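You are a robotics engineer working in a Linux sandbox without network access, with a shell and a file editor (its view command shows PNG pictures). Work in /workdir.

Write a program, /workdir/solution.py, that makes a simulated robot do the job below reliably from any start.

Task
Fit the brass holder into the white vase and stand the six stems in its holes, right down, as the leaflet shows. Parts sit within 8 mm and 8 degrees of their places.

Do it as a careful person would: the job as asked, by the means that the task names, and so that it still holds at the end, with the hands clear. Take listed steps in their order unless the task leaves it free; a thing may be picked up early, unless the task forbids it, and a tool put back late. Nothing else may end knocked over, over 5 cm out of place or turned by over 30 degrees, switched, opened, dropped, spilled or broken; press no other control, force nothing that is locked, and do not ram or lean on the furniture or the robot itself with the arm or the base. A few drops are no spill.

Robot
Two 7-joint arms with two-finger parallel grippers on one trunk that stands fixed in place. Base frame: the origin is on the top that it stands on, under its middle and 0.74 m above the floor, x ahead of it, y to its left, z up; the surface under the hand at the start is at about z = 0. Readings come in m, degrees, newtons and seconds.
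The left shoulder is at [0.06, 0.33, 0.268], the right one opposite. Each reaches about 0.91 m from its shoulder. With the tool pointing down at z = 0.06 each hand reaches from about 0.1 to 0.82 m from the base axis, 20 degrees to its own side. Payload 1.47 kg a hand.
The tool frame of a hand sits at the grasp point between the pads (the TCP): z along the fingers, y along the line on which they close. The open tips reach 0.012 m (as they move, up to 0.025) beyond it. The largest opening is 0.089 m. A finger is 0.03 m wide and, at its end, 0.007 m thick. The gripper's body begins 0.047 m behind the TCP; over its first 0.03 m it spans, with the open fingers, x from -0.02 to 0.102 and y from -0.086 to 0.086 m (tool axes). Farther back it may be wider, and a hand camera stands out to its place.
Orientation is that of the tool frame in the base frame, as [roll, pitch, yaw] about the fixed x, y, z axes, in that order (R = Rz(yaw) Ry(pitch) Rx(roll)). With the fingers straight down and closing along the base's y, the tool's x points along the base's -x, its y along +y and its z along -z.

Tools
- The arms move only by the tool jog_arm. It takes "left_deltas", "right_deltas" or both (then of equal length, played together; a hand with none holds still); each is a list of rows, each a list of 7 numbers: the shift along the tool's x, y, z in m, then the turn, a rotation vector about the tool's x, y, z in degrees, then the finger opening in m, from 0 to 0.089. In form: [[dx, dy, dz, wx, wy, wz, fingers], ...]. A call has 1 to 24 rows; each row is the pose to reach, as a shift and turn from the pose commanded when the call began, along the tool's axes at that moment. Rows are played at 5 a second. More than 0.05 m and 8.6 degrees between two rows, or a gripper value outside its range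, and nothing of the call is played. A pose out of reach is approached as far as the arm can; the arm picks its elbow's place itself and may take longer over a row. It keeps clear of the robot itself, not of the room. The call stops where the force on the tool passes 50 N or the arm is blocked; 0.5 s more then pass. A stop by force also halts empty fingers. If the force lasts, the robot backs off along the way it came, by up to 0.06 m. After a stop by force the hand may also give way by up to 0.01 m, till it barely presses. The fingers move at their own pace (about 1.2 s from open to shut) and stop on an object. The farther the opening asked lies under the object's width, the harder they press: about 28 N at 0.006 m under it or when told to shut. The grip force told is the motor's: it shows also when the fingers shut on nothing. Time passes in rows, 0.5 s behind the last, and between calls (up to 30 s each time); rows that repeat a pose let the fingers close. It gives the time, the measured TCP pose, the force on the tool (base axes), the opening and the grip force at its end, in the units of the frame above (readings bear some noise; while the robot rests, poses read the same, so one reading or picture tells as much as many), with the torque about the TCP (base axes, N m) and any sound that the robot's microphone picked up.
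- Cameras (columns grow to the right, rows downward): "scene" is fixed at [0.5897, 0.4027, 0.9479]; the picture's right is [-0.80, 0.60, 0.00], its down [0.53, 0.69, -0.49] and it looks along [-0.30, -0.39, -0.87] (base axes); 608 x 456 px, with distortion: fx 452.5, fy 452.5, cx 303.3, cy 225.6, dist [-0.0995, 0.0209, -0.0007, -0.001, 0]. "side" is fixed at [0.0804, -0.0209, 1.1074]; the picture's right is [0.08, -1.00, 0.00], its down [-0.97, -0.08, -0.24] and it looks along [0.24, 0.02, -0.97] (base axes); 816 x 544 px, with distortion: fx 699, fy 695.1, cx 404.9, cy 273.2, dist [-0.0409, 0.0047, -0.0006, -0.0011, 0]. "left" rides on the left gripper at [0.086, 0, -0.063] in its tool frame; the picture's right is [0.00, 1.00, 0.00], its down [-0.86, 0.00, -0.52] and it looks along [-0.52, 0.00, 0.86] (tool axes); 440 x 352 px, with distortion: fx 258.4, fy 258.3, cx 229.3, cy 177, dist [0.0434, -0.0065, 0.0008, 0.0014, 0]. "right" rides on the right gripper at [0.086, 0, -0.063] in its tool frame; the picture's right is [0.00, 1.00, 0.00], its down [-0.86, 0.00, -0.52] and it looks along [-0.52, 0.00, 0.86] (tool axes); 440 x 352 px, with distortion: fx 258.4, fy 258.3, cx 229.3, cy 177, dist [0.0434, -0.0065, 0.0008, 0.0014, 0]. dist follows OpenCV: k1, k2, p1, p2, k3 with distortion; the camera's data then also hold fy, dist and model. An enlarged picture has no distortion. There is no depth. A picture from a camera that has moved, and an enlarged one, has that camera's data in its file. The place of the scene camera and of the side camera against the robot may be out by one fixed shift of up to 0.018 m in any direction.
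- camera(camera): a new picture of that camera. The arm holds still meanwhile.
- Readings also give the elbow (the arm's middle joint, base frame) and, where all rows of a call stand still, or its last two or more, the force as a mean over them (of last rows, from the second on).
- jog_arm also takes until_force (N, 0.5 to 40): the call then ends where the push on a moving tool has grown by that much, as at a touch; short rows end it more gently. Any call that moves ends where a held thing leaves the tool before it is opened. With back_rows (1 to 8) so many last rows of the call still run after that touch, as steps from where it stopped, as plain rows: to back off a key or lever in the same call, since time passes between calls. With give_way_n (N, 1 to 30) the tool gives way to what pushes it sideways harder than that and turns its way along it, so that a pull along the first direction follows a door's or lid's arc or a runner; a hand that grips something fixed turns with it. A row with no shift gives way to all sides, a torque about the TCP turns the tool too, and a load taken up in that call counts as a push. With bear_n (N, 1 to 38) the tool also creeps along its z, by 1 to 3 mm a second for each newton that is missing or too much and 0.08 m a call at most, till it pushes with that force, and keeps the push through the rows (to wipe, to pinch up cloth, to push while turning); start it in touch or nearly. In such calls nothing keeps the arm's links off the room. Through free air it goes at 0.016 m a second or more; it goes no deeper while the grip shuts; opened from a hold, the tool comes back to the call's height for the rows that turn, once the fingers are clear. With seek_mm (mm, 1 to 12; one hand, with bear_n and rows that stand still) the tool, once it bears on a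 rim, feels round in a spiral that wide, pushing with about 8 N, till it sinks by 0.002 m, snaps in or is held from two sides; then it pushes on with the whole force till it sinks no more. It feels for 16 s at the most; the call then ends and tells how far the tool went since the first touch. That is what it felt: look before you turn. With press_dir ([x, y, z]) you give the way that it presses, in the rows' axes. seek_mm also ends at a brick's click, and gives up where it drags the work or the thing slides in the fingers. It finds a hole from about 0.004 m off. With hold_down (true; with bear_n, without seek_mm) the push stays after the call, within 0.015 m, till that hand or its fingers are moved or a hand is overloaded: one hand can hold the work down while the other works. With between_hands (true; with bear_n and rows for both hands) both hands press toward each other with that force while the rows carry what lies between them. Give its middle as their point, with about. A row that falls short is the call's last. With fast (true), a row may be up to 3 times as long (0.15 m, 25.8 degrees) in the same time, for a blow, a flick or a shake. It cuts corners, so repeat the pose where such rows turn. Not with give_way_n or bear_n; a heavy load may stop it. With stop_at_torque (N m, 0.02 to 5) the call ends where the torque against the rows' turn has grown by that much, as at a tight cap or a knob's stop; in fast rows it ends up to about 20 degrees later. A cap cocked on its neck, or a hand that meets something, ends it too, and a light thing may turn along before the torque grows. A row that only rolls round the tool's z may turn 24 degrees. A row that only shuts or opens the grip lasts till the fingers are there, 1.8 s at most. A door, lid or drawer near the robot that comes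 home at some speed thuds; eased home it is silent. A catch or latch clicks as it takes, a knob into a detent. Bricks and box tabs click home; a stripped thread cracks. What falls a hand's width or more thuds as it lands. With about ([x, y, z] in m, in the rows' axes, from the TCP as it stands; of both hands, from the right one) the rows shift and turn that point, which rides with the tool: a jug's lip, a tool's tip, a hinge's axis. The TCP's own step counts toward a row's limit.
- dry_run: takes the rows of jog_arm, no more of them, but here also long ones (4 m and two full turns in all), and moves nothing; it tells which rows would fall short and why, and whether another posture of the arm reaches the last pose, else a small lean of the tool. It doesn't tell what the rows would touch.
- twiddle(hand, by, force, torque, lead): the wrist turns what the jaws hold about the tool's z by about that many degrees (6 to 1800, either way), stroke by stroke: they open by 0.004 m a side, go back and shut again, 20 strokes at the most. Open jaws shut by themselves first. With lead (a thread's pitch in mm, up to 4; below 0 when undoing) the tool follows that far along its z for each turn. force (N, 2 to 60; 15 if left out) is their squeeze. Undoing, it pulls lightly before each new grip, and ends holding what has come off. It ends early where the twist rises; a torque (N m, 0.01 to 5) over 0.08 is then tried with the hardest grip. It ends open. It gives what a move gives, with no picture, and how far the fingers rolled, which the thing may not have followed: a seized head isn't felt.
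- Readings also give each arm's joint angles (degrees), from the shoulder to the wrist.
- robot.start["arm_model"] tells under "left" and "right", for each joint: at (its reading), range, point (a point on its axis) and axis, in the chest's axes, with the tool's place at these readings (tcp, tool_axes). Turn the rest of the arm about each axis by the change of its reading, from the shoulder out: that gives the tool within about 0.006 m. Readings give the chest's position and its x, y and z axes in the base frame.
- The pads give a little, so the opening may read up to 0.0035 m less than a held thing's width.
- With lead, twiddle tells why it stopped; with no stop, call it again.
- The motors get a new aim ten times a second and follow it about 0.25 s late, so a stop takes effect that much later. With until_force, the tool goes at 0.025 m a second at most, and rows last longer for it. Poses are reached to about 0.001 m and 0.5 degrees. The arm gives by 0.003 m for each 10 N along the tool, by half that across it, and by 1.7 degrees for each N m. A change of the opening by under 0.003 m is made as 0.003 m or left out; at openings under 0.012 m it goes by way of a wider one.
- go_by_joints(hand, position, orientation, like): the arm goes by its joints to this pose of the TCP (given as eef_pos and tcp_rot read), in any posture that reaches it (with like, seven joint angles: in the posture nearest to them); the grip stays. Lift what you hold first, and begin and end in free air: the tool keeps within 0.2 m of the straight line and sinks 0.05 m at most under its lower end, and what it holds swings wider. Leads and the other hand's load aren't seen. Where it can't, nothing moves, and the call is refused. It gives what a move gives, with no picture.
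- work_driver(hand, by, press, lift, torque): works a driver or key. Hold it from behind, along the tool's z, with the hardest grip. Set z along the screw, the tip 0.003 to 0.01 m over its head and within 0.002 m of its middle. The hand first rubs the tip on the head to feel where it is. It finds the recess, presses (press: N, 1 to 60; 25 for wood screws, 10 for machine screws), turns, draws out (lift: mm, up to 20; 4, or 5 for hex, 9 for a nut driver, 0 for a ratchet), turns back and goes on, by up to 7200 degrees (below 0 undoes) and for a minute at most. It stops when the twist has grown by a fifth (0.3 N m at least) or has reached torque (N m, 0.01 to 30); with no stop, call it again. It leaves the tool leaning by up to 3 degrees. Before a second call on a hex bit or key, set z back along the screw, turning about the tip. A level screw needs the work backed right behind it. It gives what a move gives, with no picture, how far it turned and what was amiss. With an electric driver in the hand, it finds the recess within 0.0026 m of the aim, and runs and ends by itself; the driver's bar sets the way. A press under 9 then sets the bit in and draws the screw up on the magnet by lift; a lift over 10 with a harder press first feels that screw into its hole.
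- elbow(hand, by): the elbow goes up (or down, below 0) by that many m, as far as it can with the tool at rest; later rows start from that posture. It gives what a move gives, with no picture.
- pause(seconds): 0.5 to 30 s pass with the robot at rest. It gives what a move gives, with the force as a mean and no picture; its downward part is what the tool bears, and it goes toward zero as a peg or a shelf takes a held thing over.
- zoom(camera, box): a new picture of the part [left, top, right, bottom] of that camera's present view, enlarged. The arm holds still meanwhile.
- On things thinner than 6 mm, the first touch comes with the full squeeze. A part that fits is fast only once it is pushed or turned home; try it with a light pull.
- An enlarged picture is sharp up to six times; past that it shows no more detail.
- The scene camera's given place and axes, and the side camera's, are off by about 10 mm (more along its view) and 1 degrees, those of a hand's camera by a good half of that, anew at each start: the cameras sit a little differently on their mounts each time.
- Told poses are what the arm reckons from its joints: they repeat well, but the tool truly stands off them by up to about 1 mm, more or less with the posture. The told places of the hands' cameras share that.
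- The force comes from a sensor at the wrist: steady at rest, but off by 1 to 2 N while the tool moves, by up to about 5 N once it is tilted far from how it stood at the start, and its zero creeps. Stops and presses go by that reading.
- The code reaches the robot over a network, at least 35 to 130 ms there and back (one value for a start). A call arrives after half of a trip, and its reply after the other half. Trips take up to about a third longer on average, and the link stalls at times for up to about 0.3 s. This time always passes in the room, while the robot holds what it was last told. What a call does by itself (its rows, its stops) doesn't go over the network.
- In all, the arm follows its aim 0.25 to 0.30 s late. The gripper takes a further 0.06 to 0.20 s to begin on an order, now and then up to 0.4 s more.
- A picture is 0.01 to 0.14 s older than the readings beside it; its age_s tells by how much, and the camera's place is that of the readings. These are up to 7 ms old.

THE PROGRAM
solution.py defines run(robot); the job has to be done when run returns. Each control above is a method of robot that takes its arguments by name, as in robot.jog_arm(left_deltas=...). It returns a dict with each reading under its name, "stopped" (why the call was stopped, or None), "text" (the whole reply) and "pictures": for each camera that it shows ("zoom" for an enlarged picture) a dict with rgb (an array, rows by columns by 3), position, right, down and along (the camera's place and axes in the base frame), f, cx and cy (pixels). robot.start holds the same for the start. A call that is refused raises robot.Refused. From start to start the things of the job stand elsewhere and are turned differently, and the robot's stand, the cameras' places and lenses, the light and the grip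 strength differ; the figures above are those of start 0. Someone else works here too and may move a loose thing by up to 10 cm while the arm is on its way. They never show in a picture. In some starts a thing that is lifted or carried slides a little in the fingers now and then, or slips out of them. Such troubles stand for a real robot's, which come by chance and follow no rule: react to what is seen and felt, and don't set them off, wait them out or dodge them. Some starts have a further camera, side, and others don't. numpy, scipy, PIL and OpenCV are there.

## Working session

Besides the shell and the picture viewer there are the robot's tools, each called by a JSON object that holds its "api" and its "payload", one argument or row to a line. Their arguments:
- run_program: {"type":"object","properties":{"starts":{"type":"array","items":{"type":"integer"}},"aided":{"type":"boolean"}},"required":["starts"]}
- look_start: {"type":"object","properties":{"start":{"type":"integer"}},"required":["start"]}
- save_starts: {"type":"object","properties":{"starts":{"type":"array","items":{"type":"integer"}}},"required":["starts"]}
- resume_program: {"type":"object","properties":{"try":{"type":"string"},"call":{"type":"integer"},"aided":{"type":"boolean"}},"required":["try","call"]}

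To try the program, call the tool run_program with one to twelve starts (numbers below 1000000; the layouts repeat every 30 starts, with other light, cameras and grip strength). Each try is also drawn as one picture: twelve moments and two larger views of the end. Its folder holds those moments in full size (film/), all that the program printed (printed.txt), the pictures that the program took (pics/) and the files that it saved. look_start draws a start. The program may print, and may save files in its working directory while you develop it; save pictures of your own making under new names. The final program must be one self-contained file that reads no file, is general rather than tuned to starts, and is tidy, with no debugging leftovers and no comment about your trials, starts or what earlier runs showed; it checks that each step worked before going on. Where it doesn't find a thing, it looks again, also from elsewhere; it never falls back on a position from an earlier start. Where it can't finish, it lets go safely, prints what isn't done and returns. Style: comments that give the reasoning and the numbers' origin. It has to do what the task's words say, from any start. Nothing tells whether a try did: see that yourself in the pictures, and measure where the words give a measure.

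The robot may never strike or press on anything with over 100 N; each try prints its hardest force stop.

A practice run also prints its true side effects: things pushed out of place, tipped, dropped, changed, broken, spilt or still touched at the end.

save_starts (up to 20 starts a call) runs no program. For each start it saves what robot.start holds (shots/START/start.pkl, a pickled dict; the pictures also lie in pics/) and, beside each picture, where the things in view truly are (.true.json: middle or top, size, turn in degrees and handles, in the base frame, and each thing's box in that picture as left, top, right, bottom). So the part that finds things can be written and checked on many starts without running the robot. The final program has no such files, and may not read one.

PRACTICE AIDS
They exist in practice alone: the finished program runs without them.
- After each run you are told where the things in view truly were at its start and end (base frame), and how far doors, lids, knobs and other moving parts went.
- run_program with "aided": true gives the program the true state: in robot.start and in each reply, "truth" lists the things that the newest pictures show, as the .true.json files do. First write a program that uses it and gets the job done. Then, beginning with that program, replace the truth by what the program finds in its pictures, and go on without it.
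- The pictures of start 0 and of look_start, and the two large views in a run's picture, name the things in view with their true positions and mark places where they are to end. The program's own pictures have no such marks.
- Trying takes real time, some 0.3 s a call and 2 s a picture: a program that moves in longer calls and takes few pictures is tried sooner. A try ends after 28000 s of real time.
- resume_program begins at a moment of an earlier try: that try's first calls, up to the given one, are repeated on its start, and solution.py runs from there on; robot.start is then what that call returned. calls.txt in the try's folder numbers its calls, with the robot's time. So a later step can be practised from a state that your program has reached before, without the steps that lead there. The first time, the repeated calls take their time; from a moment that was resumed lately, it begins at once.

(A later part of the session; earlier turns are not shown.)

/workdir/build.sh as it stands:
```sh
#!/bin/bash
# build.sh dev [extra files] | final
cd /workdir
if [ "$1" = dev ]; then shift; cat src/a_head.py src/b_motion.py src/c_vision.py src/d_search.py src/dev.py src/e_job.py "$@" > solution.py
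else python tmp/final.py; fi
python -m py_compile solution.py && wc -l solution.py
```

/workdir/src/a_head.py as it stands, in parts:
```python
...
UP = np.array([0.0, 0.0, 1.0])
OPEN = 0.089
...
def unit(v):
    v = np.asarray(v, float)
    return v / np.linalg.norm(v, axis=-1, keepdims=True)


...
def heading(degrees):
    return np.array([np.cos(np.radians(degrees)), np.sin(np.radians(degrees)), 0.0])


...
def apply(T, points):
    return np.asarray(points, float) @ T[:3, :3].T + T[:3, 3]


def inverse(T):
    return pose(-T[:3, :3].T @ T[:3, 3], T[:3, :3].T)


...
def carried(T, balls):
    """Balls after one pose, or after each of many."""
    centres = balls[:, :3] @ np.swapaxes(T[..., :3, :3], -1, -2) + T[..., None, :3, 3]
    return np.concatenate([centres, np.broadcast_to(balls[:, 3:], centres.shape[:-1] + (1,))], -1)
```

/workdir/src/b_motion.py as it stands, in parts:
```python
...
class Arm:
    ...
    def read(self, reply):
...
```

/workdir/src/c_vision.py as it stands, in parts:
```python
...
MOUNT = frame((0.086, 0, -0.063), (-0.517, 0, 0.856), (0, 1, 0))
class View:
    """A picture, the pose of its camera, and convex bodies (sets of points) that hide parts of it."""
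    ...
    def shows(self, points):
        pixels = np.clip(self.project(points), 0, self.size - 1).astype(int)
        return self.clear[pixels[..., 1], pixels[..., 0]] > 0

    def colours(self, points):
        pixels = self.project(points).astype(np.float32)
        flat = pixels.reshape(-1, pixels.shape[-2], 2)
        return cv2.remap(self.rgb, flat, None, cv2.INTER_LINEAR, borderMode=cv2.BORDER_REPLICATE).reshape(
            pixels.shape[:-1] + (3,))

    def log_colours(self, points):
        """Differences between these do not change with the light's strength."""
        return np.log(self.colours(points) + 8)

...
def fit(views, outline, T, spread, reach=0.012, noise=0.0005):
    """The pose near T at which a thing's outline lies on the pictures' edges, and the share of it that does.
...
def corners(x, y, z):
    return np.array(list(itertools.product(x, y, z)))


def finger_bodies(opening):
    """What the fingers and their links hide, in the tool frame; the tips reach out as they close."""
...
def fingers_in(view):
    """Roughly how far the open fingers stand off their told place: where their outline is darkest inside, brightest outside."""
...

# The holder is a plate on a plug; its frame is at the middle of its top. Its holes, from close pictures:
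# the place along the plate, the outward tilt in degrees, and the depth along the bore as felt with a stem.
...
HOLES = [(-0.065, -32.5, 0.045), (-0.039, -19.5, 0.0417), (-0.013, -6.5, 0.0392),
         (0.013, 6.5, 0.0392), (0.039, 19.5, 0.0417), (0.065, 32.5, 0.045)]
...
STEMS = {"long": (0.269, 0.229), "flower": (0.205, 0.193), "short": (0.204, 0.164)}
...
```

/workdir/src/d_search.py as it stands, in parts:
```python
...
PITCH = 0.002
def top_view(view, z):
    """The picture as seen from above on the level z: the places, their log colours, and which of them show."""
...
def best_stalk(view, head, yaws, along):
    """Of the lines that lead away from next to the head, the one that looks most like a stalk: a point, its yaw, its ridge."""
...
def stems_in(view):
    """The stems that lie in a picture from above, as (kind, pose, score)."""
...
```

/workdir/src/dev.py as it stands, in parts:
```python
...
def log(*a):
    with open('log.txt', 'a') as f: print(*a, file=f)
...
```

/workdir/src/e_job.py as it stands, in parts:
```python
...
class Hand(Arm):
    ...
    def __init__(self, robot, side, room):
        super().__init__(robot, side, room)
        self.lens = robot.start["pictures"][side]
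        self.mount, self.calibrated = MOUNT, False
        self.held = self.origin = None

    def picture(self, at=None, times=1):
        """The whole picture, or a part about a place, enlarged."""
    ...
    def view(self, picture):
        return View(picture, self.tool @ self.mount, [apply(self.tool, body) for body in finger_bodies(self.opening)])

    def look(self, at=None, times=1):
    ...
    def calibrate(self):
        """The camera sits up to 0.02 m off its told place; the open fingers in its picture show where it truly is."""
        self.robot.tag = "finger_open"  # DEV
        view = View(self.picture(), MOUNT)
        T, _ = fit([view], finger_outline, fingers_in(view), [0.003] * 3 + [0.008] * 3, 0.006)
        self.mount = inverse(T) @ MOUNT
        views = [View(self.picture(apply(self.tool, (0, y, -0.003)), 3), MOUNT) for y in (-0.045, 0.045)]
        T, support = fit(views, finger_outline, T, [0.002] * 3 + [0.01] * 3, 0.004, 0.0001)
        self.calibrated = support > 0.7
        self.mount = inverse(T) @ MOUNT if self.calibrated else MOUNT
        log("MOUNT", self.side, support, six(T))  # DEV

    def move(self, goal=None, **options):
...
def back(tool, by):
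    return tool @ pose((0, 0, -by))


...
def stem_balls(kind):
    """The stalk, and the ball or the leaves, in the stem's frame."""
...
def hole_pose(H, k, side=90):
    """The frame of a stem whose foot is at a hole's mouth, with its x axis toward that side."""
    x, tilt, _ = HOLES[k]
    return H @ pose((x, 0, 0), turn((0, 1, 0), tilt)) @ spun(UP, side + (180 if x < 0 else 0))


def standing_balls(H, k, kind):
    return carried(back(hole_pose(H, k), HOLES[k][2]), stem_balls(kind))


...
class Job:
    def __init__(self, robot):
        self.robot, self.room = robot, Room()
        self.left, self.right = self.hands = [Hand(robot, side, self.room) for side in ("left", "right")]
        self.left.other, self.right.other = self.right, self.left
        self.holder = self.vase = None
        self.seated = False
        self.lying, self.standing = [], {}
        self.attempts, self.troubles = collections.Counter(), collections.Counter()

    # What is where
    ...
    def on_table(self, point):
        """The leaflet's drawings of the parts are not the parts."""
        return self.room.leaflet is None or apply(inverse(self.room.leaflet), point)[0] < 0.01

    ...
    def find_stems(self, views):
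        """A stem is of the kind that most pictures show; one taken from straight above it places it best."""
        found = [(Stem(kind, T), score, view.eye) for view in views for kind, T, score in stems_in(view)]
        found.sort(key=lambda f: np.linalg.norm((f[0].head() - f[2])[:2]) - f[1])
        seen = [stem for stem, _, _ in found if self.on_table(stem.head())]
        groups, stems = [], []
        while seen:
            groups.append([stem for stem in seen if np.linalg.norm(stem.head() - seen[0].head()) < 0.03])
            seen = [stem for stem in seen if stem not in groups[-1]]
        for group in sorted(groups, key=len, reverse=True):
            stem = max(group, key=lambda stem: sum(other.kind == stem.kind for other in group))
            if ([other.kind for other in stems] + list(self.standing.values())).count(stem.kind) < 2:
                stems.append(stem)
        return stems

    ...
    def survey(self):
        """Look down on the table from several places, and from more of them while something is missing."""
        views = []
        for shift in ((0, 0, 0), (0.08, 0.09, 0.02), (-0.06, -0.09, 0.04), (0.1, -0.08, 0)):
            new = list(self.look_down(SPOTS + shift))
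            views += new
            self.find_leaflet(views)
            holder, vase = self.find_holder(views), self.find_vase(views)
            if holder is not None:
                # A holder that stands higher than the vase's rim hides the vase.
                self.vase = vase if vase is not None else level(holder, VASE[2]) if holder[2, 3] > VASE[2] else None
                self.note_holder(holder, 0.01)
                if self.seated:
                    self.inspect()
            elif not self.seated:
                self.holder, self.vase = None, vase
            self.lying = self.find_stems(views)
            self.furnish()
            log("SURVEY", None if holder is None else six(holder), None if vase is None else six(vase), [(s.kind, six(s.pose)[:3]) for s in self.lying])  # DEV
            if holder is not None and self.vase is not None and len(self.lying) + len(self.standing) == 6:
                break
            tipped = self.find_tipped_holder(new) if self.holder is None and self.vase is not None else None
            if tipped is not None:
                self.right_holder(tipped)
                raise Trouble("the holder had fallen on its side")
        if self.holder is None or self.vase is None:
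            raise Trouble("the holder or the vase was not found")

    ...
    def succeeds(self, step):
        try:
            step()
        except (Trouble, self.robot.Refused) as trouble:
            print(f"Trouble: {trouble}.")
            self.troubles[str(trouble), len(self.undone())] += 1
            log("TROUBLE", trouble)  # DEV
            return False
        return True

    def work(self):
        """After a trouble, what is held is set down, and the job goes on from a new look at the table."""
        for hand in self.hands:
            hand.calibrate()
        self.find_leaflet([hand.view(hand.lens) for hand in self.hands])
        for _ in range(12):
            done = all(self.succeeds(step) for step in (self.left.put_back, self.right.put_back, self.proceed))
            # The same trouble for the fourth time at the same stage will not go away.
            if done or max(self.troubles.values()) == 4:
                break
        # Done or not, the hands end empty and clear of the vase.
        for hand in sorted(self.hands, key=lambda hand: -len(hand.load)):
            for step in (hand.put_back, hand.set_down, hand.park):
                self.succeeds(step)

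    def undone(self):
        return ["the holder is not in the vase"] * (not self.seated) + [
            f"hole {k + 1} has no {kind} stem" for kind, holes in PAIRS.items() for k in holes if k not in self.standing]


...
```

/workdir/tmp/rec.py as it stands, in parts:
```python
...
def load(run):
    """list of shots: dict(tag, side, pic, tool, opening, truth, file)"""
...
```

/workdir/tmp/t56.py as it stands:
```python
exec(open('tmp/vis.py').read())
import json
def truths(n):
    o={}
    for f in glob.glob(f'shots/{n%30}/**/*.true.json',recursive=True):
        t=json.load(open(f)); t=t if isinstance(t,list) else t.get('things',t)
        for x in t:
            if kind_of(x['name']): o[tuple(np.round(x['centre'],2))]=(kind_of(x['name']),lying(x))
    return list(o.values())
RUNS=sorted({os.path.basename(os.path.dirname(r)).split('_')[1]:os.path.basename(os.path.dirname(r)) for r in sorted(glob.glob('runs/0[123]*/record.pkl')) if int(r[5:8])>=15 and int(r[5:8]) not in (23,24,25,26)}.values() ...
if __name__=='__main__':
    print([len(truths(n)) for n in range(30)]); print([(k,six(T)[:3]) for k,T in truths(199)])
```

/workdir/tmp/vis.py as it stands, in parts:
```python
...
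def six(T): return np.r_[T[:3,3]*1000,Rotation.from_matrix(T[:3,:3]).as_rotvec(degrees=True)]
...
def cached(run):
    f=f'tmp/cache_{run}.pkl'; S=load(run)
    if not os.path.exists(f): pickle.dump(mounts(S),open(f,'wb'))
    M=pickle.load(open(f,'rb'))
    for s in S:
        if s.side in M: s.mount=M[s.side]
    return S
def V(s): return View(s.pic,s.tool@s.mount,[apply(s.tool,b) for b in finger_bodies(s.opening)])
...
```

```bash
cd /workdir && export OMP_NUM_THREADS=1 OPENBLAS_NUM_THREADS=1 && cat > tmp/t57.py <<'E'
__name__='x'; exec(open('tmp/t56.py').read())
def pads(v,tool):
    P=apply(tool,corners(np.linspace(-0.011,0.011,6),(-0.0445,0.0445),np.linspace(-0.015,0.007,6)))
    return np.median(v.colours(P),0)
def whole(v):
    m=cv2.erode((v.clear==0).astype(np.uint8),np.ones((15,15),np.uint8))>0; m[:4]=0;m[:,:4]=0;m[:,-4:]=0
    f=v.rgb[m]; return f[f.mean(1)<90].mean(0)
out=[]
for run in RUNS:
    S=cached(run); TR=truths(int(run.split('start')[1]))
    for side in ('left','right'):
        c=[s for s in S if s.side==side and s.tag=='finger_open'][0]; vc=V(c); pc=pads(vc,c.tool); wc=whole(vc)
        for s in [s for s in S if s.tag=='survey' and s.side==side and 'zoom' not in s.file and s.n<25]:
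            v=V(s); pv=pads(v,s.tool); wv=whole(v)
            pl,col,sh=top_view(v,0); med=np.exp(np.median(col[sh],0))-8
            for kind,T in TR:
                head=apply(T,STEMS[kind][1]*UP); yaw=np.degrees(np.arctan2(-T[1,2],-T[0,2]))
                if not v.shows(apply(T,np.outer(np.linspace(0,STEMS[kind][0],10),UP))).all(): continue
                along = np.arange(0.05, 0.135, 0.003); h2,yaw,st=best_stalk(v,head,yaw+np.arange(-3,3.1,.25),along)
                if st.mean()<0.45: continue
                line = lambda first, last: h2 + np.outer(np.arange(first, last, PITCH), heading(yaw))
                col=np.median(v.log_colours(line(0.05,0.135)),0)
                g=np.concatenate([v.log_colours(line(-0.04,0.04)+d*np.cross(UP,heading(yaw))) for d in (-.008,-.005,.005,.008)])
                k=np.argsort(-(g[:,1]-g[:,[0,2]].max(1)))[:30]
                out.append((kind=='flower',col,g[k].mean(0),np.log(pc),np.log(wc),np.log(pv),np.log(wv),np.log(med)))
pickle.dump(out,open('tmp/cast2.pkl','wb'))
F=np.array([o[0] for o in out]); A=np.array([o[1:] for o in out]); C=np.stack([A[...,1]-A[...,0],A[...,1]-A[...,2]],-1)
np.set_printoptions(precision=3)
for name,m,i in (('flower',F,0),('sprig',~F,0),('leaf',~F,1)):
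    print(name,m.sum(),'g-r',np.percentile(C[m,i,0],[0,1,50,99,100]),'g-b',np.percentile(C[m,i,1],[0,1,50,99,100]))
    for j,n in zip(range(2,7),('pads@cal','whole@cal','pads@view','whole@view','median@view')):
        o=[]
        for c in (0,1):
            k=np.polyfit(C[m,j,c],C[m,i,c],1); o+=[np.median(C[m,j,c]),k[0],C[m,i,c].std(),(C[m,i,c]-np.polyval(k,C[m,j,c])).std()]
        print('    ',n,np.array(o))
E
timeout 570 python tmp/t57.py
```

```text
flower 467 g-r [-0.077 -0.06   0.063  0.128  0.156] g-b [0.002 0.099 0.311 0.397 0.445]
     pads@cal [-0.093  0.575  0.035  0.017  0.104  0.553  0.053  0.045]
     whole@cal [-0.095  0.592  0.035  0.016  0.104  0.556  0.053  0.045]
     pads@view [-0.103  0.528  0.035  0.019  0.117  0.449  0.053  0.047]
     whole@view [-0.07   0.631  0.035  0.016  0.075  0.599  0.053  0.044]
     median@view [-0.168  0.761  0.035  0.02   0.285  0.782  0.053  0.042]
sprig 848 g-r [-0.282 -0.196 -0.104 -0.017  0.032] g-b [-0.03   0.015  0.125  0.222  0.241]
     pads@cal [-0.079  0.612  0.041  0.025  0.096  0.665  0.043  0.026]
     whole@cal [-0.085  0.63   0.041  0.024  0.096  0.655  0.043  0.026]
     pads@view [-0.109  0.538  0.041  0.028  0.13   0.459  0.043  0.033]
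     whole@view [-0.078  0.613  0.041  0.027  0.089  0.551  0.043  0.032]
     median@view [-0.158  0.786  0.041  0.026  0.278  0.827  0.043  0.022]
leaf 848 g-r [0.009 0.071 0.189 0.255 0.261] g-b [0.047 0.096 0.18  0.262 0.288]
     pads@cal [-0.079  0.58   0.037  0.021  0.096  0.589  0.037  0.021]
     whole@cal [-0.085  0.596  0.037  0.02   0.096  0.593  0.037  0.02 ]
     pads@view [-0.109  0.488  0.037  0.026  0.13   0.444  0.037  0.026]
     whole@view [-0.078  0.552  0.037  0.025  0.089  0.538  0.037  0.024]
     median@view [-0.158  0.719  0.037  0.024  0.278  0.728  0.037  0.018]
```

```bash
cd /workdir && export OMP_NUM_THREADS=1 OPENBLAS_NUM_THREADS=1 && python - <<'E'
p='src/c_vision.py'; s=open(p).read()
old='''# The holder is a plate on a plug;'''
new='''def colour_gains(view, T):
    """Gains that undo the colour cast of the light and the camera, judged by the black pads of the open fingers at T.

    In the usual light the pads' red, green and blue are as 1.09, 1 and 0.9; the parts take on 0.6 of their cast."""
    pads = apply(T, corners(np.linspace(-0.011, 0.011, 6), (-OPEN / 2, OPEN / 2), np.linspace(-0.015, 0.007, 6)))
    cast = np.median(view.colours(pads) + 1, 0) / (1.09, 1, 0.9)
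    return (cast.mean() / cast) ** 0.6


# The holder is a plate on a plug;'''
assert old in s; open(p,'w').write(s.replace(old,new,1))
p='src/e_job.py'; s=open(p).read()
def rep(old,new):
    global s
    assert s.count(old)==1,old; s=s.replace(old,new)
rep("self.mount, self.calibrated = MOUNT, False","self.mount, self.gains, self.calibrated = MOUNT, np.ones(3), False")
rep('''        return View(picture, self.tool @ self.mount, [apply(self.tool, body) for body in finger_bodies(self.opening)])
''','''        fingers = [apply(self.tool, body) for body in finger_bodies(self.opening)]
        return View({**picture, "rgb": picture["rgb"] * self.gains}, self.tool @ self.mount, fingers)
''')
rep('''        self.mount = inverse(T) @ MOUNT if self.calibrated else MOUNT
        log("MOUNT", self.side, support, six(T))  # DEV
''','''        self.mount, self.gains = (inverse(T) @ MOUNT, colour_gains(view, T)) if self.calibrated else (MOUNT, np.ones(3))
        log("MOUNT", self.side, support, six(T))  # DEV
        log("GAINS", self.gains.round(3))  # DEV
''')
rep('''        seen = [stem for stem, _, _ in found if self.on_table(stem.head())]
''','''        # From above, a stem that stands in the vase looks like one that lies on the table behind it.
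        heads = [apply(standing_pose(self.holder, k), STEMS[kind][1] * UP) for k, kind in self.standing.items()]
        seen = [stem for stem, _, eye in found if self.on_table(stem.head())
                and all(np.linalg.norm(np.cross(head - eye, unit(stem.head() - eye))) > 0.025 for head in heads)]
''')
rep('''def standing_balls(H, k, kind):
    return carried(back(hole_pose(H, k), HOLES[k][2]), stem_balls(kind))
''','''def standing_pose(H, k):
    return back(hole_pose(H, k), HOLES[k][2])


def standing_balls(H, k, kind):
    return carried(standing_pose(H, k), stem_balls(kind))
''')
rep('''        self.attempts, self.troubles = collections.Counter(), collections.Counter()
''','''        self.attempts, self.troubles, self.repeats = collections.Counter(), collections.Counter(), 0
''')
rep('''        """Look down on the table from several places, and from more of them while something is missing."""
''','''        """Look down on the table from several places; from more of them while something is missing or a trouble recurs."""
''')
rep('''        for shift in ((0, 0, 0), (0.08, 0.09, 0.02), (-0.06, -0.09, 0.04), (0.1, -0.08, 0)):
''','''        for rounds, shift in enumerate(((0, 0, 0), (0.08, 0.09, 0.02), (-0.06, -0.09, 0.04), (0.1, -0.08, 0)), 1):
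''')
rep('''            if holder is not None and self.vase is not None and len(self.lying) + len(self.standing) == 6:
                break
''','''            complete = holder is not None and self.vase is not None and len(self.lying) + len(self.standing) == 6
            if complete and rounds >= self.repeats:
                break
''')
rep('''            self.troubles[str(trouble), len(self.undone())] += 1
''','''            case = str(trouble), len(self.undone())
            self.repeats = self.troubles[case] = self.troubles[case] + 1
''')
rep("if done or max(self.troubles.values()) == 4:","if done or self.repeats == 4:")
open(p,'w').write(s)
E
./build.sh dev; cat > tmp/t58.py <<'E'
__name__='x'; exec(open('tmp/t56.py').read())
rng=np.random.default_rng(0); mode=sys.argv[1]; part=int(sys.argv[2]); miss=0; false=0; tot=0; wrong=0; lost=[]
for run in RUNS[part::3]+['031_start199']:
    S=cached(run); TR=truths(int(run.split('start')[1])); cnt=[0]*6
    for side in ('left','right'):
        extra=np.ones(3) if mode=='plain' else np.exp(np.array([1,0,-1])*rng.choice((-0.1,0.1))+np.array([0,1,0])*rng.choice((-0.05,0.05)))
        cast=lambda p: dict(p,rgb=np.clip(p['rgb']*extra,0,255))
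        c=[s for s in S if s.side==side and s.tag=='finger_open'][0]
        gains=colour_gains(View(cast(c.pic),MOUNT),MOUNT@inverse(c.mount))
        for s in [s for s in S if s.tag=='survey' and s.side==side and 'zoom' not in s.file and s.n<25]:
            p=cast(s.pic); v=View(dict(p,rgb=p['rgb']*gains),s.tool@s.mount,[apply(s.tool,b) for b in finger_bodies(s.opening)])
            for kind,T,sc in stems_in(v):
                h=apply(T,STEMS[kind][1]*UP)
                if h[0]>0.53: continue
                d=[np.linalg.norm(apply(U,STEMS[k][1]*UP)-h) for k,U in TR]; i=np.argmin(d); tot+=1
                if d[i]>0.03: false+=1
                elif TR[i][0]!=kind: wrong+=1
                else: cnt[i]+=1
    if min(cnt)==0: lost.append((run,[TR[i][0] for i in range(6) if cnt[i]==0]))
print(mode,'runs',len(RUNS[part::3])+1,'detections',tot,'false',false,'wrong kind',wrong,'lost',lost)
E
time python tmp/t58.py plain 0; time python tmp/t58.py cast 0
```

```text
1594 solution.py
plain runs 33 detections 457 false 1 wrong kind 0 lost []
cast runs 33 detections 441 false 0 wrong kind 0 lost []
real	0m43.317s
user	0m41.087s
sys	0m1.158s

real	0m41.945s
user	0m40.276s
sys	0m1.154s
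```

```bash
cd /workdir && export OMP_NUM_THREADS=1 OPENBLAS_NUM_THREADS=1 && for p in 1 2; do python tmp/t58.py plain $p; python tmp/t58.py cast $p; done
```

```text
plain runs 33 detections 445 false 0 wrong kind 0 lost []
cast runs 33 detections 436 false 0 wrong kind 0 lost [('021_start145', ['short'])]
plain runs 32 detections 430 false 1 wrong kind 0 lost []
cast runs 32 detections 417 false 0 wrong kind 0 lost [('018_start120', ['short'])]
```

{"api": "save_starts", "payload": {
  "starts": [1000,1001,1002,1003,1004,1005,1006,1007,1008,1009,1010,1011,1012,1013,1014,1015,1016,1017,1018,1019]
}}

```text
shots/1000: start.pkl, pics/000_scene.true.json, pics/000_right.true.json, pics/000_left.true.json, pics/000_side.true.json
shots/1001: start.pkl, pics/000_scene.true.json, pics/000_right.true.json, pics/000_left.true.json, pics/000_side.true.json
shots/1002: start.pkl, pics/000_scene.true.json, pics/000_right.true.json, pics/000_left.true.json, pics/000_side.true.json
shots/1003: start.pkl, pics/000_scene.true.json, pics/000_right.true.json, pics/000_left.true.json, pics/000_side.true.json
shots/1004: start.pkl, pics/000_scene.true.json, pics/000_right.true.json, pics/000_left.true.json, pics/000_side.true.json
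shots/1005: start.pkl, pics/000_scene.true.json, pics/000_right.true.json, pics/000_left.true.json, pics/000_side.true.json
shots/1006: start.pkl, pics/000_scene.true.json, pics/000_right.true.json, pics/000_left.true.json, pics/000_side.true.json
shots/1007: start.pkl, pics/000_scene.true.json, pics/000_right.true.json, pics/000_left.true.json, pics/000_side.true.json
shots/1008: start.pkl, pics/000_scene.true.json, pics/000_right.true.json, pics/000_left.true.json, pics/000_side.true.json
shots/1009: start.pkl, pics/000_scene.true.json, pics/000_right.true.json, pics/000_left.true.json, pics/000_side.true.json
shots/1010: start.pkl, pics/000_scene.true.json, pics/000_right.true.json, pics/000_left.true.json, pics/000_side.true.json
shots/1011: start.pkl, pics/000_scene.true.json, pics/000_right.true.json, pics/000_left.true.json, pics/000_side.true.json
shots/1012: start.pkl, pics/000_scene.true.json, pics/000_right.true.json, pics/000_left.true.json, pics/000_side.true.json
shots/1013: start.pkl, pics/000_scene.true.json, pics/000_right.true.json, pics/000_left.true.json, pics/000_side.true.json
shots/1014: start.pkl, pics/000_scene.true.json, pics/000_right.true.json, pics/000_left.true.json, pics/000_side.true.json
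shots/1015: start.pkl, pics/000_scene.true.json, pics/000_right.true.json, pics/000_left.true.json, pics/000_side.true.json
shots/1016: start.pkl, pics/000_scene.true.json, pics/000_right.true.json, pics/000_left.true.json, pics/000_side.true.json
shots/1017: start.pkl, pics/000_scene.true.json, pics/000_right.true.json, pics/000_left.true.json, pics/000_side.true.json
shots/1018: start.pkl, pics/000_scene.true.json, pics/000_right.true.json, pics/000_left.true.json, pics/000_side.true.json
shots/1019: start.pkl, pics/000_scene.true.json, pics/000_right.true.json, pics/000_left.true.json, pics/000_side.true.json
```

{"api": "save_starts", "payload": {
  "starts": [1020,1021,1022,1023,1024,1025,1026,1027,1028,1029,1030,1031,1032,1033,1034,1035,1036,1037,1038,1039]
}}

```text
shots/1020: start.pkl, pics/000_scene.true.json, pics/000_right.true.json, pics/000_left.true.json, pics/000_side.true.json
shots/1021: start.pkl, pics/000_scene.true.json, pics/000_right.true.json, pics/000_left.true.json, pics/000_side.true.json
shots/1022: start.pkl, pics/000_scene.true.json, pics/000_right.true.json, pics/000_left.true.json, pics/000_side.true.json
shots/1023: start.pkl, pics/000_scene.true.json, pics/000_right.true.json, pics/000_left.true.json, pics/000_side.true.json
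shots/1024: start.pkl, pics/000_scene.true.json, pics/000_right.true.json, pics/000_left.true.json, pics/000_side.true.json
shots/1025: start.pkl, pics/000_scene.true.json, pics/000_right.true.json, pics/000_left.true.json, pics/000_side.true.json
shots/1026: start.pkl, pics/000_scene.true.json, pics/000_right.true.json, pics/000_left.true.json, pics/000_side.true.json
shots/1027: start.pkl, pics/000_scene.true.json, pics/000_right.true.json, pics/000_left.true.json, pics/000_side.true.json
shots/1028: start.pkl, pics/000_scene.true.json, pics/000_right.true.json, pics/000_left.true.json, pics/000_side.true.json
shots/1029: start.pkl, pics/000_scene.true.json, pics/000_right.true.json, pics/000_left.true.json, pics/000_side.true.json
shots/1030: start.pkl, pics/000_scene.true.json, pics/000_right.true.json, pics/000_left.true.json, pics/000_side.true.json
shots/1031: start.pkl, pics/000_scene.true.json, pics/000_right.true.json, pics/000_left.true.json, pics/000_side.true.json
shots/1032: start.pkl, pics/000_scene.true.json, pics/000_right.true.json, pics/000_left.true.json, pics/000_side.true.json
shots/1033: start.pkl, pics/000_scene.true.json, pics/000_right.true.json, pics/000_left.true.json, pics/000_side.true.json
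shots/1034: start.pkl, pics/000_scene.true.json, pics/000_right.true.json, pics/000_left.true.json, pics/000_side.true.json
shots/1035: start.pkl, pics/000_scene.true.json, pics/000_right.true.json, pics/000_left.true.json, pics/000_side.true.json
shots/1036: start.pkl, pics/000_scene.true.json, pics/000_right.true.json, pics/000_left.true.json, pics/000_side.true.json
shots/1037: start.pkl, pics/000_scene.true.json, pics/000_right.true.json, pics/000_left.true.json, pics/000_side.true.json
shots/1038: start.pkl, pics/000_scene.true.json, pics/000_right.true.json, pics/000_left.true.json, pics/000_side.true.json
shots/1039: start.pkl, pics/000_scene.true.json, pics/000_right.true.json, pics/000_left.true.json, pics/000_side.true.json
```

{"api": "save_starts", "payload": {
  "starts": [1040,1041,1042,1043,1044,1045,1046,1047,1048,1049,1050,1051,1052,1053,1054,1055,1056,1057,1058,1059]
}}

```text
shots/1040: start.pkl, pics/000_scene.true.json, pics/000_right.true.json, pics/000_left.true.json, pics/000_side.true.json
shots/1041: start.pkl, pics/000_scene.true.json, pics/000_right.true.json, pics/000_left.true.json, pics/000_side.true.json
shots/1042: start.pkl, pics/000_scene.true.json, pics/000_right.true.json, pics/000_left.true.json, pics/000_side.true.json
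shots/1043: start.pkl, pics/000_scene.true.json, pics/000_right.true.json, pics/000_left.true.json, pics/000_side.true.json
shots/1044: start.pkl, pics/000_scene.true.json, pics/000_right.true.json, pics/000_left.true.json, pics/000_side.true.json
shots/1045: start.pkl, pics/000_scene.true.json, pics/000_right.true.json, pics/000_left.true.json, pics/000_side.true.json
shots/1046: start.pkl, pics/000_scene.true.json, pics/000_right.true.json, pics/000_left.true.json, pics/000_side.true.json
shots/1047: start.pkl, pics/000_scene.true.json, pics/000_right.true.json, pics/000_left.true.json, pics/000_side.true.json
shots/1048: start.pkl, pics/000_scene.true.json, pics/000_right.true.json, pics/000_left.true.json, pics/000_side.true.json
shots/1049: start.pkl, pics/000_scene.true.json, pics/000_right.true.json, pics/000_left.true.json, pics/000_side.true.json
shots/1050: start.pkl, pics/000_scene.true.json, pics/000_right.true.json, pics/000_left.true.json, pics/000_side.true.json
shots/1051: start.pkl, pics/000_scene.true.json, pics/000_right.true.json, pics/000_left.true.json, pics/000_side.true.json
shots/1052: start.pkl, pics/000_scene.true.json, pics/000_right.true.json, pics/000_left.true.json, pics/000_side.true.json
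shots/1053: start.pkl, pics/000_scene.true.json, pics/000_right.true.json, pics/000_left.true.json, pics/000_side.true.json
shots/1054: start.pkl, pics/000_scene.true.json, pics/000_right.true.json, pics/000_left.true.json, pics/000_side.true.json
shots/1055: start.pkl, pics/000_scene.true.json, pics/000_right.true.json, pics/000_left.true.json, pics/000_side.true.json
shots/1056: start.pkl, pics/000_scene.true.json, pics/000_right.true.json, pics/000_left.true.json, pics/000_side.true.json
shots/1057: start.pkl, pics/000_scene.true.json, pics/000_right.true.json, pics/000_left.true.json, pics/000_side.true.json
shots/1058: start.pkl, pics/000_scene.true.json, pics/000_right.true.json, pics/000_left.true.json, pics/000_side.true.json
shots/1059: start.pkl, pics/000_scene.true.json, pics/000_right.true.json, pics/000_left.true.json, pics/000_side.true.json
```

{"api": "save_starts", "payload": {
  "starts": [1060,1061,1062,1063,1064,1065,1066,1067,1068,1069,1070,1071,1072,1073,1074,1075,1076,1077,1078,1079]
}}

```text
shots/1060: start.pkl, pics/000_scene.true.json, pics/000_right.true.json, pics/000_left.true.json, pics/000_side.true.json
shots/1061: start.pkl, pics/000_scene.true.json, pics/000_right.true.json, pics/000_left.true.json, pics/000_side.true.json
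shots/1062: start.pkl, pics/000_scene.true.json, pics/000_right.true.json, pics/000_left.true.json, pics/000_side.true.json
shots/1063: start.pkl, pics/000_scene.true.json, pics/000_right.true.json, pics/000_left.true.json, pics/000_side.true.json
shots/1064: start.pkl, pics/000_scene.true.json, pics/000_right.true.json, pics/000_left.true.json, pics/000_side.true.json
shots/1065: start.pkl, pics/000_scene.true.json, pics/000_right.true.json, pics/000_left.true.json, pics/000_side.true.json
shots/1066: start.pkl, pics/000_scene.true.json, pics/000_right.true.json, pics/000_left.true.json, pics/000_side.true.json
shots/1067: start.pkl, pics/000_scene.true.json, pics/000_right.true.json, pics/000_left.true.json, pics/000_side.true.json
shots/1068: start.pkl, pics/000_scene.true.json, pics/000_right.true.json, pics/000_left.true.json, pics/000_side.true.json
shots/1069: start.pkl, pics/000_scene.true.json, pics/000_right.true.json, pics/000_left.true.json, pics/000_side.true.json
shots/1070: start.pkl, pics/000_scene.true.json, pics/000_right.true.json, pics/000_left.true.json, pics/000_side.true.json
shots/1071: start.pkl, pics/000_scene.true.json, pics/000_right.true.json, pics/000_left.true.json, pics/000_side.true.json
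shots/1072: start.pkl, pics/000_scene.true.json, pics/000_right.true.json, pics/000_left.true.json, pics/000_side.true.json
shots/1073: start.pkl, pics/000_scene.true.json, pics/000_right.true.json, pics/000_left.true.json, pics/000_side.true.json
shots/1074: start.pkl, pics/000_scene.true.json, pics/000_right.true.json, pics/000_left.true.json, pics/000_side.true.json
shots/1075: start.pkl, pics/000_scene.true.json, pics/000_right.true.json, pics/000_left.true.json, pics/000_side.true.json
shots/1076: start.pkl, pics/000_scene.true.json, pics/000_right.true.json, pics/000_left.true.json, pics/000_side.true.json
shots/1077: start.pkl, pics/000_scene.true.json, pics/000_right.true.json, pics/000_left.true.json, pics/000_side.true.json
shots/1078: start.pkl, pics/000_scene.true.json, pics/000_right.true.json, pics/000_left.true.json, pics/000_side.true.json
shots/1079: start.pkl, pics/000_scene.true.json, pics/000_right.true.json, pics/000_left.true.json, pics/000_side.true.json
```

{"api": "save_starts", "payload": {
  "starts": [1080,1081,1082,1083,1084,1085,1086,1087,1088,1089,1090,1091,1092,1093,1094,1095,1096,1097,1098,1099]
}}

```text
shots/1080: start.pkl, pics/000_scene.true.json, pics/000_right.true.json, pics/000_left.true.json, pics/000_side.true.json
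shots/1081: start.pkl, pics/000_scene.true.json, pics/000_right.true.json, pics/000_left.true.json, pics/000_side.true.json
shots/1082: start.pkl, pics/000_scene.true.json, pics/000_right.true.json, pics/000_left.true.json, pics/000_side.true.json
shots/1083: start.pkl, pics/000_scene.true.json, pics/000_right.true.json, pics/000_left.true.json, pics/000_side.true.json
shots/1084: start.pkl, pics/000_scene.true.json, pics/000_right.true.json, pics/000_left.true.json, pics/000_side.true.json
shots/1085: start.pkl, pics/000_scene.true.json, pics/000_right.true.json, pics/000_left.true.json, pics/000_side.true.json
shots/1086: start.pkl, pics/000_scene.true.json, pics/000_right.true.json, pics/000_left.true.json, pics/000_side.true.json
shots/1087: start.pkl, pics/000_scene.true.json, pics/000_right.true.json, pics/000_left.true.json, pics/000_side.true.json
shots/1088: start.pkl, pics/000_scene.true.json, pics/000_right.true.json, pics/000_left.true.json, pics/000_side.true.json
shots/1089: start.pkl, pics/000_scene.true.json, pics/000_right.true.json, pics/000_left.true.json, pics/000_side.true.json
shots/1090: start.pkl, pics/000_scene.true.json, pics/000_right.true.json, pics/000_left.true.json, pics/000_side.true.json
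shots/1091: start.pkl, pics/000_scene.true.json, pics/000_right.true.json, pics/000_left.true.json, pics/000_side.true.json
shots/1092: start.pkl, pics/000_scene.true.json, pics/000_right.true.json, pics/000_left.true.json, pics/000_side.true.json
shots/1093: start.pkl, pics/000_scene.true.json, pics/000_right.true.json, pics/000_left.true.json, pics/000_side.true.json
shots/1094: start.pkl, pics/000_scene.true.json, pics/000_right.true.json, pics/000_left.true.json, pics/000_side.true.json
shots/1095: start.pkl, pics/000_scene.true.json, pics/000_right.true.json, pics/000_left.true.json, pics/000_side.true.json
shots/1096: start.pkl, pics/000_scene.true.json, pics/000_right.true.json, pics/000_left.true.json, pics/000_side.true.json
shots/1097: start.pkl, pics/000_scene.true.json, pics/000_right.true.json, pics/000_left.true.json, pics/000_side.true.json
shots/1098: start.pkl, pics/000_scene.true.json, pics/000_right.true.json, pics/000_left.true.json, pics/000_side.true.json
shots/1099: start.pkl, pics/000_scene.true.json, pics/000_right.true.json, pics/000_left.true.json, pics/000_side.true.json
```

{"api": "save_starts", "payload": {
  "starts": [1100,1101,1102,1103,1104,1105,1106,1107,1108,1109,1110,1111,1112,1113,1114,1115,1116,1117,1118,1119]
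}}

```text
shots/1100: start.pkl, pics/000_scene.true.json, pics/000_right.true.json, pics/000_left.true.json, pics/000_side.true.json
shots/1101: start.pkl, pics/000_scene.true.json, pics/000_right.true.json, pics/000_left.true.json, pics/000_side.true.json
shots/1102: start.pkl, pics/000_scene.true.json, pics/000_right.true.json, pics/000_left.true.json, pics/000_side.true.json
shots/1103: start.pkl, pics/000_scene.true.json, pics/000_right.true.json, pics/000_left.true.json, pics/000_side.true.json
shots/1104: start.pkl, pics/000_scene.true.json, pics/000_right.true.json, pics/000_left.true.json, pics/000_side.true.json
shots/1105: start.pkl, pics/000_scene.true.json, pics/000_right.true.json, pics/000_left.true.json, pics/000_side.true.json
shots/1106: start.pkl, pics/000_scene.true.json, pics/000_right.true.json, pics/000_left.true.json, pics/000_side.true.json
shots/1107: start.pkl, pics/000_scene.true.json, pics/000_right.true.json, pics/000_left.true.json, pics/000_side.true.json
shots/1108: start.pkl, pics/000_scene.true.json, pics/000_right.true.json, pics/000_left.true.json, pics/000_side.true.json
shots/1109: start.pkl, pics/000_scene.true.json, pics/000_right.true.json, pics/000_left.true.json, pics/000_side.true.json
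shots/1110: start.pkl, pics/000_scene.true.json, pics/000_right.true.json, pics/000_left.true.json, pics/000_side.true.json
shots/1111: start.pkl, pics/000_scene.true.json, pics/000_right.true.json, pics/000_left.true.json, pics/000_side.true.json
shots/1112: start.pkl, pics/000_scene.true.json, pics/000_right.true.json, pics/000_left.true.json, pics/000_side.true.json
shots/1113: start.pkl, pics/000_scene.true.json, pics/000_right.true.json, pics/000_left.true.json, pics/000_side.true.json
shots/1114: start.pkl, pics/000_scene.true.json, pics/000_right.true.json, pics/000_left.true.json, pics/000_side.true.json
shots/1115: start.pkl, pics/000_scene.true.json, pics/000_right.true.json, pics/000_left.true.json, pics/000_side.true.json
shots/1116: start.pkl, pics/000_scene.true.json, pics/000_right.true.json, pics/000_left.true.json, pics/000_side.true.json
shots/1117: start.pkl, pics/000_scene.true.json, pics/000_right.true.json, pics/000_left.true.json, pics/000_side.true.json
shots/1118: start.pkl, pics/000_scene.true.json, pics/000_right.true.json, pics/000_left.true.json, pics/000_side.true.json
shots/1119: start.pkl, pics/000_scene.true.json, pics/000_right.true.json, pics/000_left.true.json, pics/000_side.true.json
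```

{"api": "save_starts", "payload": {
  "starts": [1120,1121,1122,1123,1124,1125,1126,1127,1128,1129,1130,1131,1132,1133,1134,1135,1136,1137,1138,1139]
}}

```text
shots/1120: start.pkl, pics/000_scene.true.json, pics/000_right.true.json, pics/000_left.true.json, pics/000_side.true.json
shots/1121: start.pkl, pics/000_scene.true.json, pics/000_right.true.json, pics/000_left.true.json, pics/000_side.true.json
shots/1122: start.pkl, pics/000_scene.true.json, pics/000_right.true.json, pics/000_left.true.json, pics/000_side.true.json
shots/1123: start.pkl, pics/000_scene.true.json, pics/000_right.true.json, pics/000_left.true.json, pics/000_side.true.json
shots/1124: start.pkl, pics/000_scene.true.json, pics/000_right.true.json, pics/000_left.true.json, pics/000_side.true.json
shots/1125: start.pkl, pics/000_scene.true.json, pics/000_right.true.json, pics/000_left.true.json, pics/000_side.true.json
shots/1126: start.pkl, pics/000_scene.true.json, pics/000_right.true.json, pics/000_left.true.json, pics/000_side.true.json
shots/1127: start.pkl, pics/000_scene.true.json, pics/000_right.true.json, pics/000_left.true.json, pics/000_side.true.json
shots/1128: start.pkl, pics/000_scene.true.json, pics/000_right.true.json, pics/000_left.true.json, pics/000_side.true.json
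shots/1129: start.pkl, pics/000_scene.true.json, pics/000_right.true.json, pics/000_left.true.json, pics/000_side.true.json
shots/1130: start.pkl, pics/000_scene.true.json, pics/000_right.true.json, pics/000_left.true.json, pics/000_side.true.json
shots/1131: start.pkl, pics/000_scene.true.json, pics/000_right.true.json, pics/000_left.true.json, pics/000_side.true.json
shots/1132: start.pkl, pics/000_scene.true.json, pics/000_right.true.json, pics/000_left.true.json, pics/000_side.true.json
shots/1133: start.pkl, pics/000_scene.true.json, pics/000_right.true.json, pics/000_left.true.json, pics/000_side.true.json
shots/1134: start.pkl, pics/000_scene.true.json, pics/000_right.true.json, pics/000_left.true.json, pics/000_side.true.json
shots/1135: start.pkl, pics/000_scene.true.json, pics/000_right.true.json, pics/000_left.true.json, pics/000_side.true.json
shots/1136: start.pkl, pics/000_scene.true.json, pics/000_right.true.json, pics/000_left.true.json, pics/000_side.true.json
shots/1137: start.pkl, pics/000_scene.true.json, pics/000_right.true.json, pics/000_left.true.json, pics/000_side.true.json
shots/1138: start.pkl, pics/000_scene.true.json, pics/000_right.true.json, pics/000_left.true.json, pics/000_side.true.json
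shots/1139: start.pkl, pics/000_scene.true.json, pics/000_right.true.json, pics/000_left.true.json, pics/000_side.true.json
```

{"api": "save_starts", "payload": {
  "starts": [1140,1141,1142,1143,1144,1145,1146,1147,1148,1149,1150,1151,1152,1153,1154,1155,1156,1157,1158,1159]
}}

```text
shots/1140: start.pkl, pics/000_scene.true.json, pics/000_right.true.json, pics/000_left.true.json, pics/000_side.true.json
shots/1141: start.pkl, pics/000_scene.true.json, pics/000_right.true.json, pics/000_left.true.json, pics/000_side.true.json
shots/1142: start.pkl, pics/000_scene.true.json, pics/000_right.true.json, pics/000_left.true.json, pics/000_side.true.json
shots/1143: start.pkl, pics/000_scene.true.json, pics/000_right.true.json, pics/000_left.true.json, pics/000_side.true.json
shots/1144: start.pkl, pics/000_scene.true.json, pics/000_right.true.json, pics/000_left.true.json, pics/000_side.true.json
shots/1145: start.pkl, pics/000_scene.true.json, pics/000_right.true.json, pics/000_left.true.json, pics/000_side.true.json
shots/1146: start.pkl, pics/000_scene.true.json, pics/000_right.true.json, pics/000_left.true.json, pics/000_side.true.json
shots/1147: start.pkl, pics/000_scene.true.json, pics/000_right.true.json, pics/000_left.true.json, pics/000_side.true.json
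shots/1148: start.pkl, pics/000_scene.true.json, pics/000_right.true.json, pics/000_left.true.json, pics/000_side.true.json
shots/1149: start.pkl, pics/000_scene.true.json, pics/000_right.true.json, pics/000_left.true.json, pics/000_side.true.json
shots/1150: start.pkl, pics/000_scene.true.json, pics/000_right.true.json, pics/000_left.true.json, pics/000_side.true.json
shots/1151: start.pkl, pics/000_scene.true.json, pics/000_right.true.json, pics/000_left.true.json, pics/000_side.true.json
shots/1152: start.pkl, pics/000_scene.true.json, pics/000_right.true.json, pics/000_left.true.json, pics/000_side.true.json
shots/1153: start.pkl, pics/000_scene.true.json, pics/000_right.true.json, pics/000_left.true.json, pics/000_side.true.json
shots/1154: start.pkl, pics/000_scene.true.json, pics/000_right.true.json, pics/000_left.true.json, pics/000_side.true.json
shots/1155: start.pkl, pics/000_scene.true.json, pics/000_right.true.json, pics/000_left.true.json, pics/000_side.true.json
shots/1156: start.pkl, pics/000_scene.true.json, pics/000_right.true.json, pics/000_left.true.json, pics/000_side.true.json
shots/1157: start.pkl, pics/000_scene.true.json, pics/000_right.true.json, pics/000_left.true.json, pics/000_side.true.json
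shots/1158: start.pkl, pics/000_scene.true.json, pics/000_right.true.json, pics/000_left.true.json, pics/000_side.true.json
shots/1159: start.pkl, pics/000_scene.true.json, pics/000_right.true.json, pics/000_left.true.json, pics/000_side.true.json
```

{"api": "save_starts", "payload": {
  "starts": [1160,1161,1162,1163,1164,1165,1166,1167,1168,1169,1170,1171,1172,1173,1174,1175,1176,1177,1178,1179]
}}

```text
shots/1160: start.pkl, pics/000_scene.true.json, pics/000_right.true.json, pics/000_left.true.json, pics/000_side.true.json
shots/1161: start.pkl, pics/000_scene.true.json, pics/000_right.true.json, pics/000_left.true.json, pics/000_side.true.json
shots/1162: start.pkl, pics/000_scene.true.json, pics/000_right.true.json, pics/000_left.true.json, pics/000_side.true.json
shots/1163: start.pkl, pics/000_scene.true.json, pics/000_right.true.json, pics/000_left.true.json, pics/000_side.true.json
shots/1164: start.pkl, pics/000_scene.true.json, pics/000_right.true.json, pics/000_left.true.json, pics/000_side.true.json
shots/1165: start.pkl, pics/000_scene.true.json, pics/000_right.true.json, pics/000_left.true.json, pics/000_side.true.json
shots/1166: start.pkl, pics/000_scene.true.json, pics/000_right.true.json, pics/000_left.true.json, pics/000_side.true.json
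shots/1167: start.pkl, pics/000_scene.true.json, pics/000_right.true.json, pics/000_left.true.json, pics/000_side.true.json
shots/1168: start.pkl, pics/000_scene.true.json, pics/000_right.true.json, pics/000_left.true.json, pics/000_side.true.json
shots/1169: start.pkl, pics/000_scene.true.json, pics/000_right.true.json, pics/000_left.true.json, pics/000_side.true.json
shots/1170: start.pkl, pics/000_scene.true.json, pics/000_right.true.json, pics/000_left.true.json, pics/000_side.true.json
shots/1171: start.pkl, pics/000_scene.true.json, pics/000_right.true.json, pics/000_left.true.json, pics/000_side.true.json
shots/1172: start.pkl, pics/000_scene.true.json, pics/000_right.true.json, pics/000_left.true.json, pics/000_side.true.json
shots/1173: start.pkl, pics/000_scene.true.json, pics/000_right.true.json, pics/000_left.true.json, pics/000_side.true.json
shots/1174: start.pkl, pics/000_scene.true.json, pics/000_right.true.json, pics/000_left.true.json, pics/000_side.true.json
shots/1175: start.pkl, pics/000_scene.true.json, pics/000_right.true.json, pics/000_left.true.json, pics/000_side.true.json
shots/1176: start.pkl, pics/000_scene.true.json, pics/000_right.true.json, pics/000_left.true.json, pics/000_side.true.json
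shots/1177: start.pkl, pics/000_scene.true.json, pics/000_right.true.json, pics/000_left.true.json, pics/000_side.true.json
shots/1178: start.pkl, pics/000_scene.true.json, pics/000_right.true.json, pics/000_left.true.json, pics/000_side.true.json
shots/1179: start.pkl, pics/000_scene.true.json, pics/000_right.true.json, pics/000_left.true.json, pics/000_side.true.json
```

```bash
cd /workdir && export OMP_NUM_THREADS=1 OPENBLAS_NUM_THREADS=1 && cat > tmp/t59.py <<'E'
exec(open('tmp/vis.py').read())
rows=[];ids=[]
for d in sorted(glob.glob('shots/1???')):
    st=pickle.load(open(d+'/start.pkl','rb'))
    for side in ('left','right'):
        v=View(st['pictures'][side],MOUNT); T,q=fit([v],finger_outline,fingers_in(v),[0.003]*3+[0.008]*3,0.006)
        g=colour_gains(v,T); grey=v.rgb.mean(2)
        pads=v.colours(apply(T, corners(np.linspace(-0.011, 0.011, 6), (-OPEN / 2, OPEN / 2), np.linspace(-0.015, 0.007, 6)))).mean()
        noise=np.median(np.abs(cv2.filter2D(grey,-1,np.array([[1,-2,1],[-2,4,-2],[1,-2,1]],np.float32))))/6/0.6745
        gm=lambda im: np.percentile(np.hypot(cv2.Sobel(im,-1,1,0),cv2.Sobel(im,-1,0,1)),99.7)
        sharp=gm(grey)/gm(cv2.GaussianBlur(grey,(0,0),2))
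        rows.append([q,*six(T)[:3],np.linalg.norm(six(T)[:3]),np.log(g[1]/g[0]),np.log(g[1]/g[2]),np.median(grey[:200]),pads,(v.rgb.min(2)>250).mean()*100,noise,sharp]); ids.append(d[6:]+side[0])
A=np.array(rows); np.set_printoptions(precision=2)
for j,n in enumerate('support dx dy dz dist g/r g/b bright pads sat% noise sharp'.split()):
    o=np.argsort(A[:,j]); print(n,'med',np.median(A[:,j]).round(2),'low',[(ids[i],float(A[i,j].round(2))) for i in o[:3]],'high',[(ids[i],float(A[i,j].round(2))) for i in o[::-1][:3]])
E
python tmp/t59.py
```

```text
support med 1.0 low [('1084r', 0.95), ('1119l', 0.95), ('1119r', 0.96)] high [('1000r', 1.0), ('1179r', 1.0), ('1179l', 1.0)]
dx med -0.44 low [('1048l', -13.31), ('1097r', -12.13), ('1161l', -11.12)] high [('1156r', 12.45), ('1071r', 12.32), ('1178l', 12.14)]
dy med -0.11 low [('1066l', -10.76), ('1038l', -9.23), ('1055l', -8.11)] high [('1135r', 9.8), ('1045l', 7.33), ('1016r', 7.07)]
dz med -0.21 low [('1038r', -16.48), ('1171l', -14.82), ('1149r', -14.77)] high [('1139r', 14.06), ('1080r', 12.86), ('1128r', 12.39)]
dist med 7.04 low [('1047l', 1.0), ('1173r', 1.04), ('1131l', 1.16)] high [('1038r', 19.35), ('1156r', 17.84), ('1171l', 17.79)]
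g/r med -0.0 low [('1080r', -0.1), ('1120r', -0.1), ('1178r', -0.08)] high [('1104r', 0.11), ('1092l', 0.1), ('1136r', 0.07)]
g/b med 0.01 low [('1136r', -0.08), ('1046l', -0.06), ('1092l', -0.06)] high [('1016r', 0.08), ('1099l', 0.08), ('1099r', 0.07)]
bright med 147.67 low [('1127r', 59.33), ('1092l', 103.33), ('1047r', 105.0)] high [('1042l', 194.0), ('1150l', 192.67), ('1001r', 191.33)]
pads med 42.81 low [('1127r', 12.21), ('1162l', 26.58), ('1000l', 26.97)] high [('1082r', 73.63), ('1138r', 60.86), ('1150r', 60.24)]
sat% med 0.0 low [('1018l', 0.0), ('1017l', 0.0), ('1104r', 0.0)] high [('1082r', 16.43), ('1069l', 15.91), ('1001r', 15.9)]
noise med 0.62 low [('1148l', 0.33), ('1089l', 0.33), ('1053l', 0.33)] high [('1111r', 1.24), ('1076r', 1.24), ('1173l', 1.24)]
sharp med 2.33 low [('1102r', 1.64), ('1161r', 1.68), ('1110l', 1.69)] high [('1006r', 3.43), ('1054r', 3.41), ('1040r', 3.28)]
```

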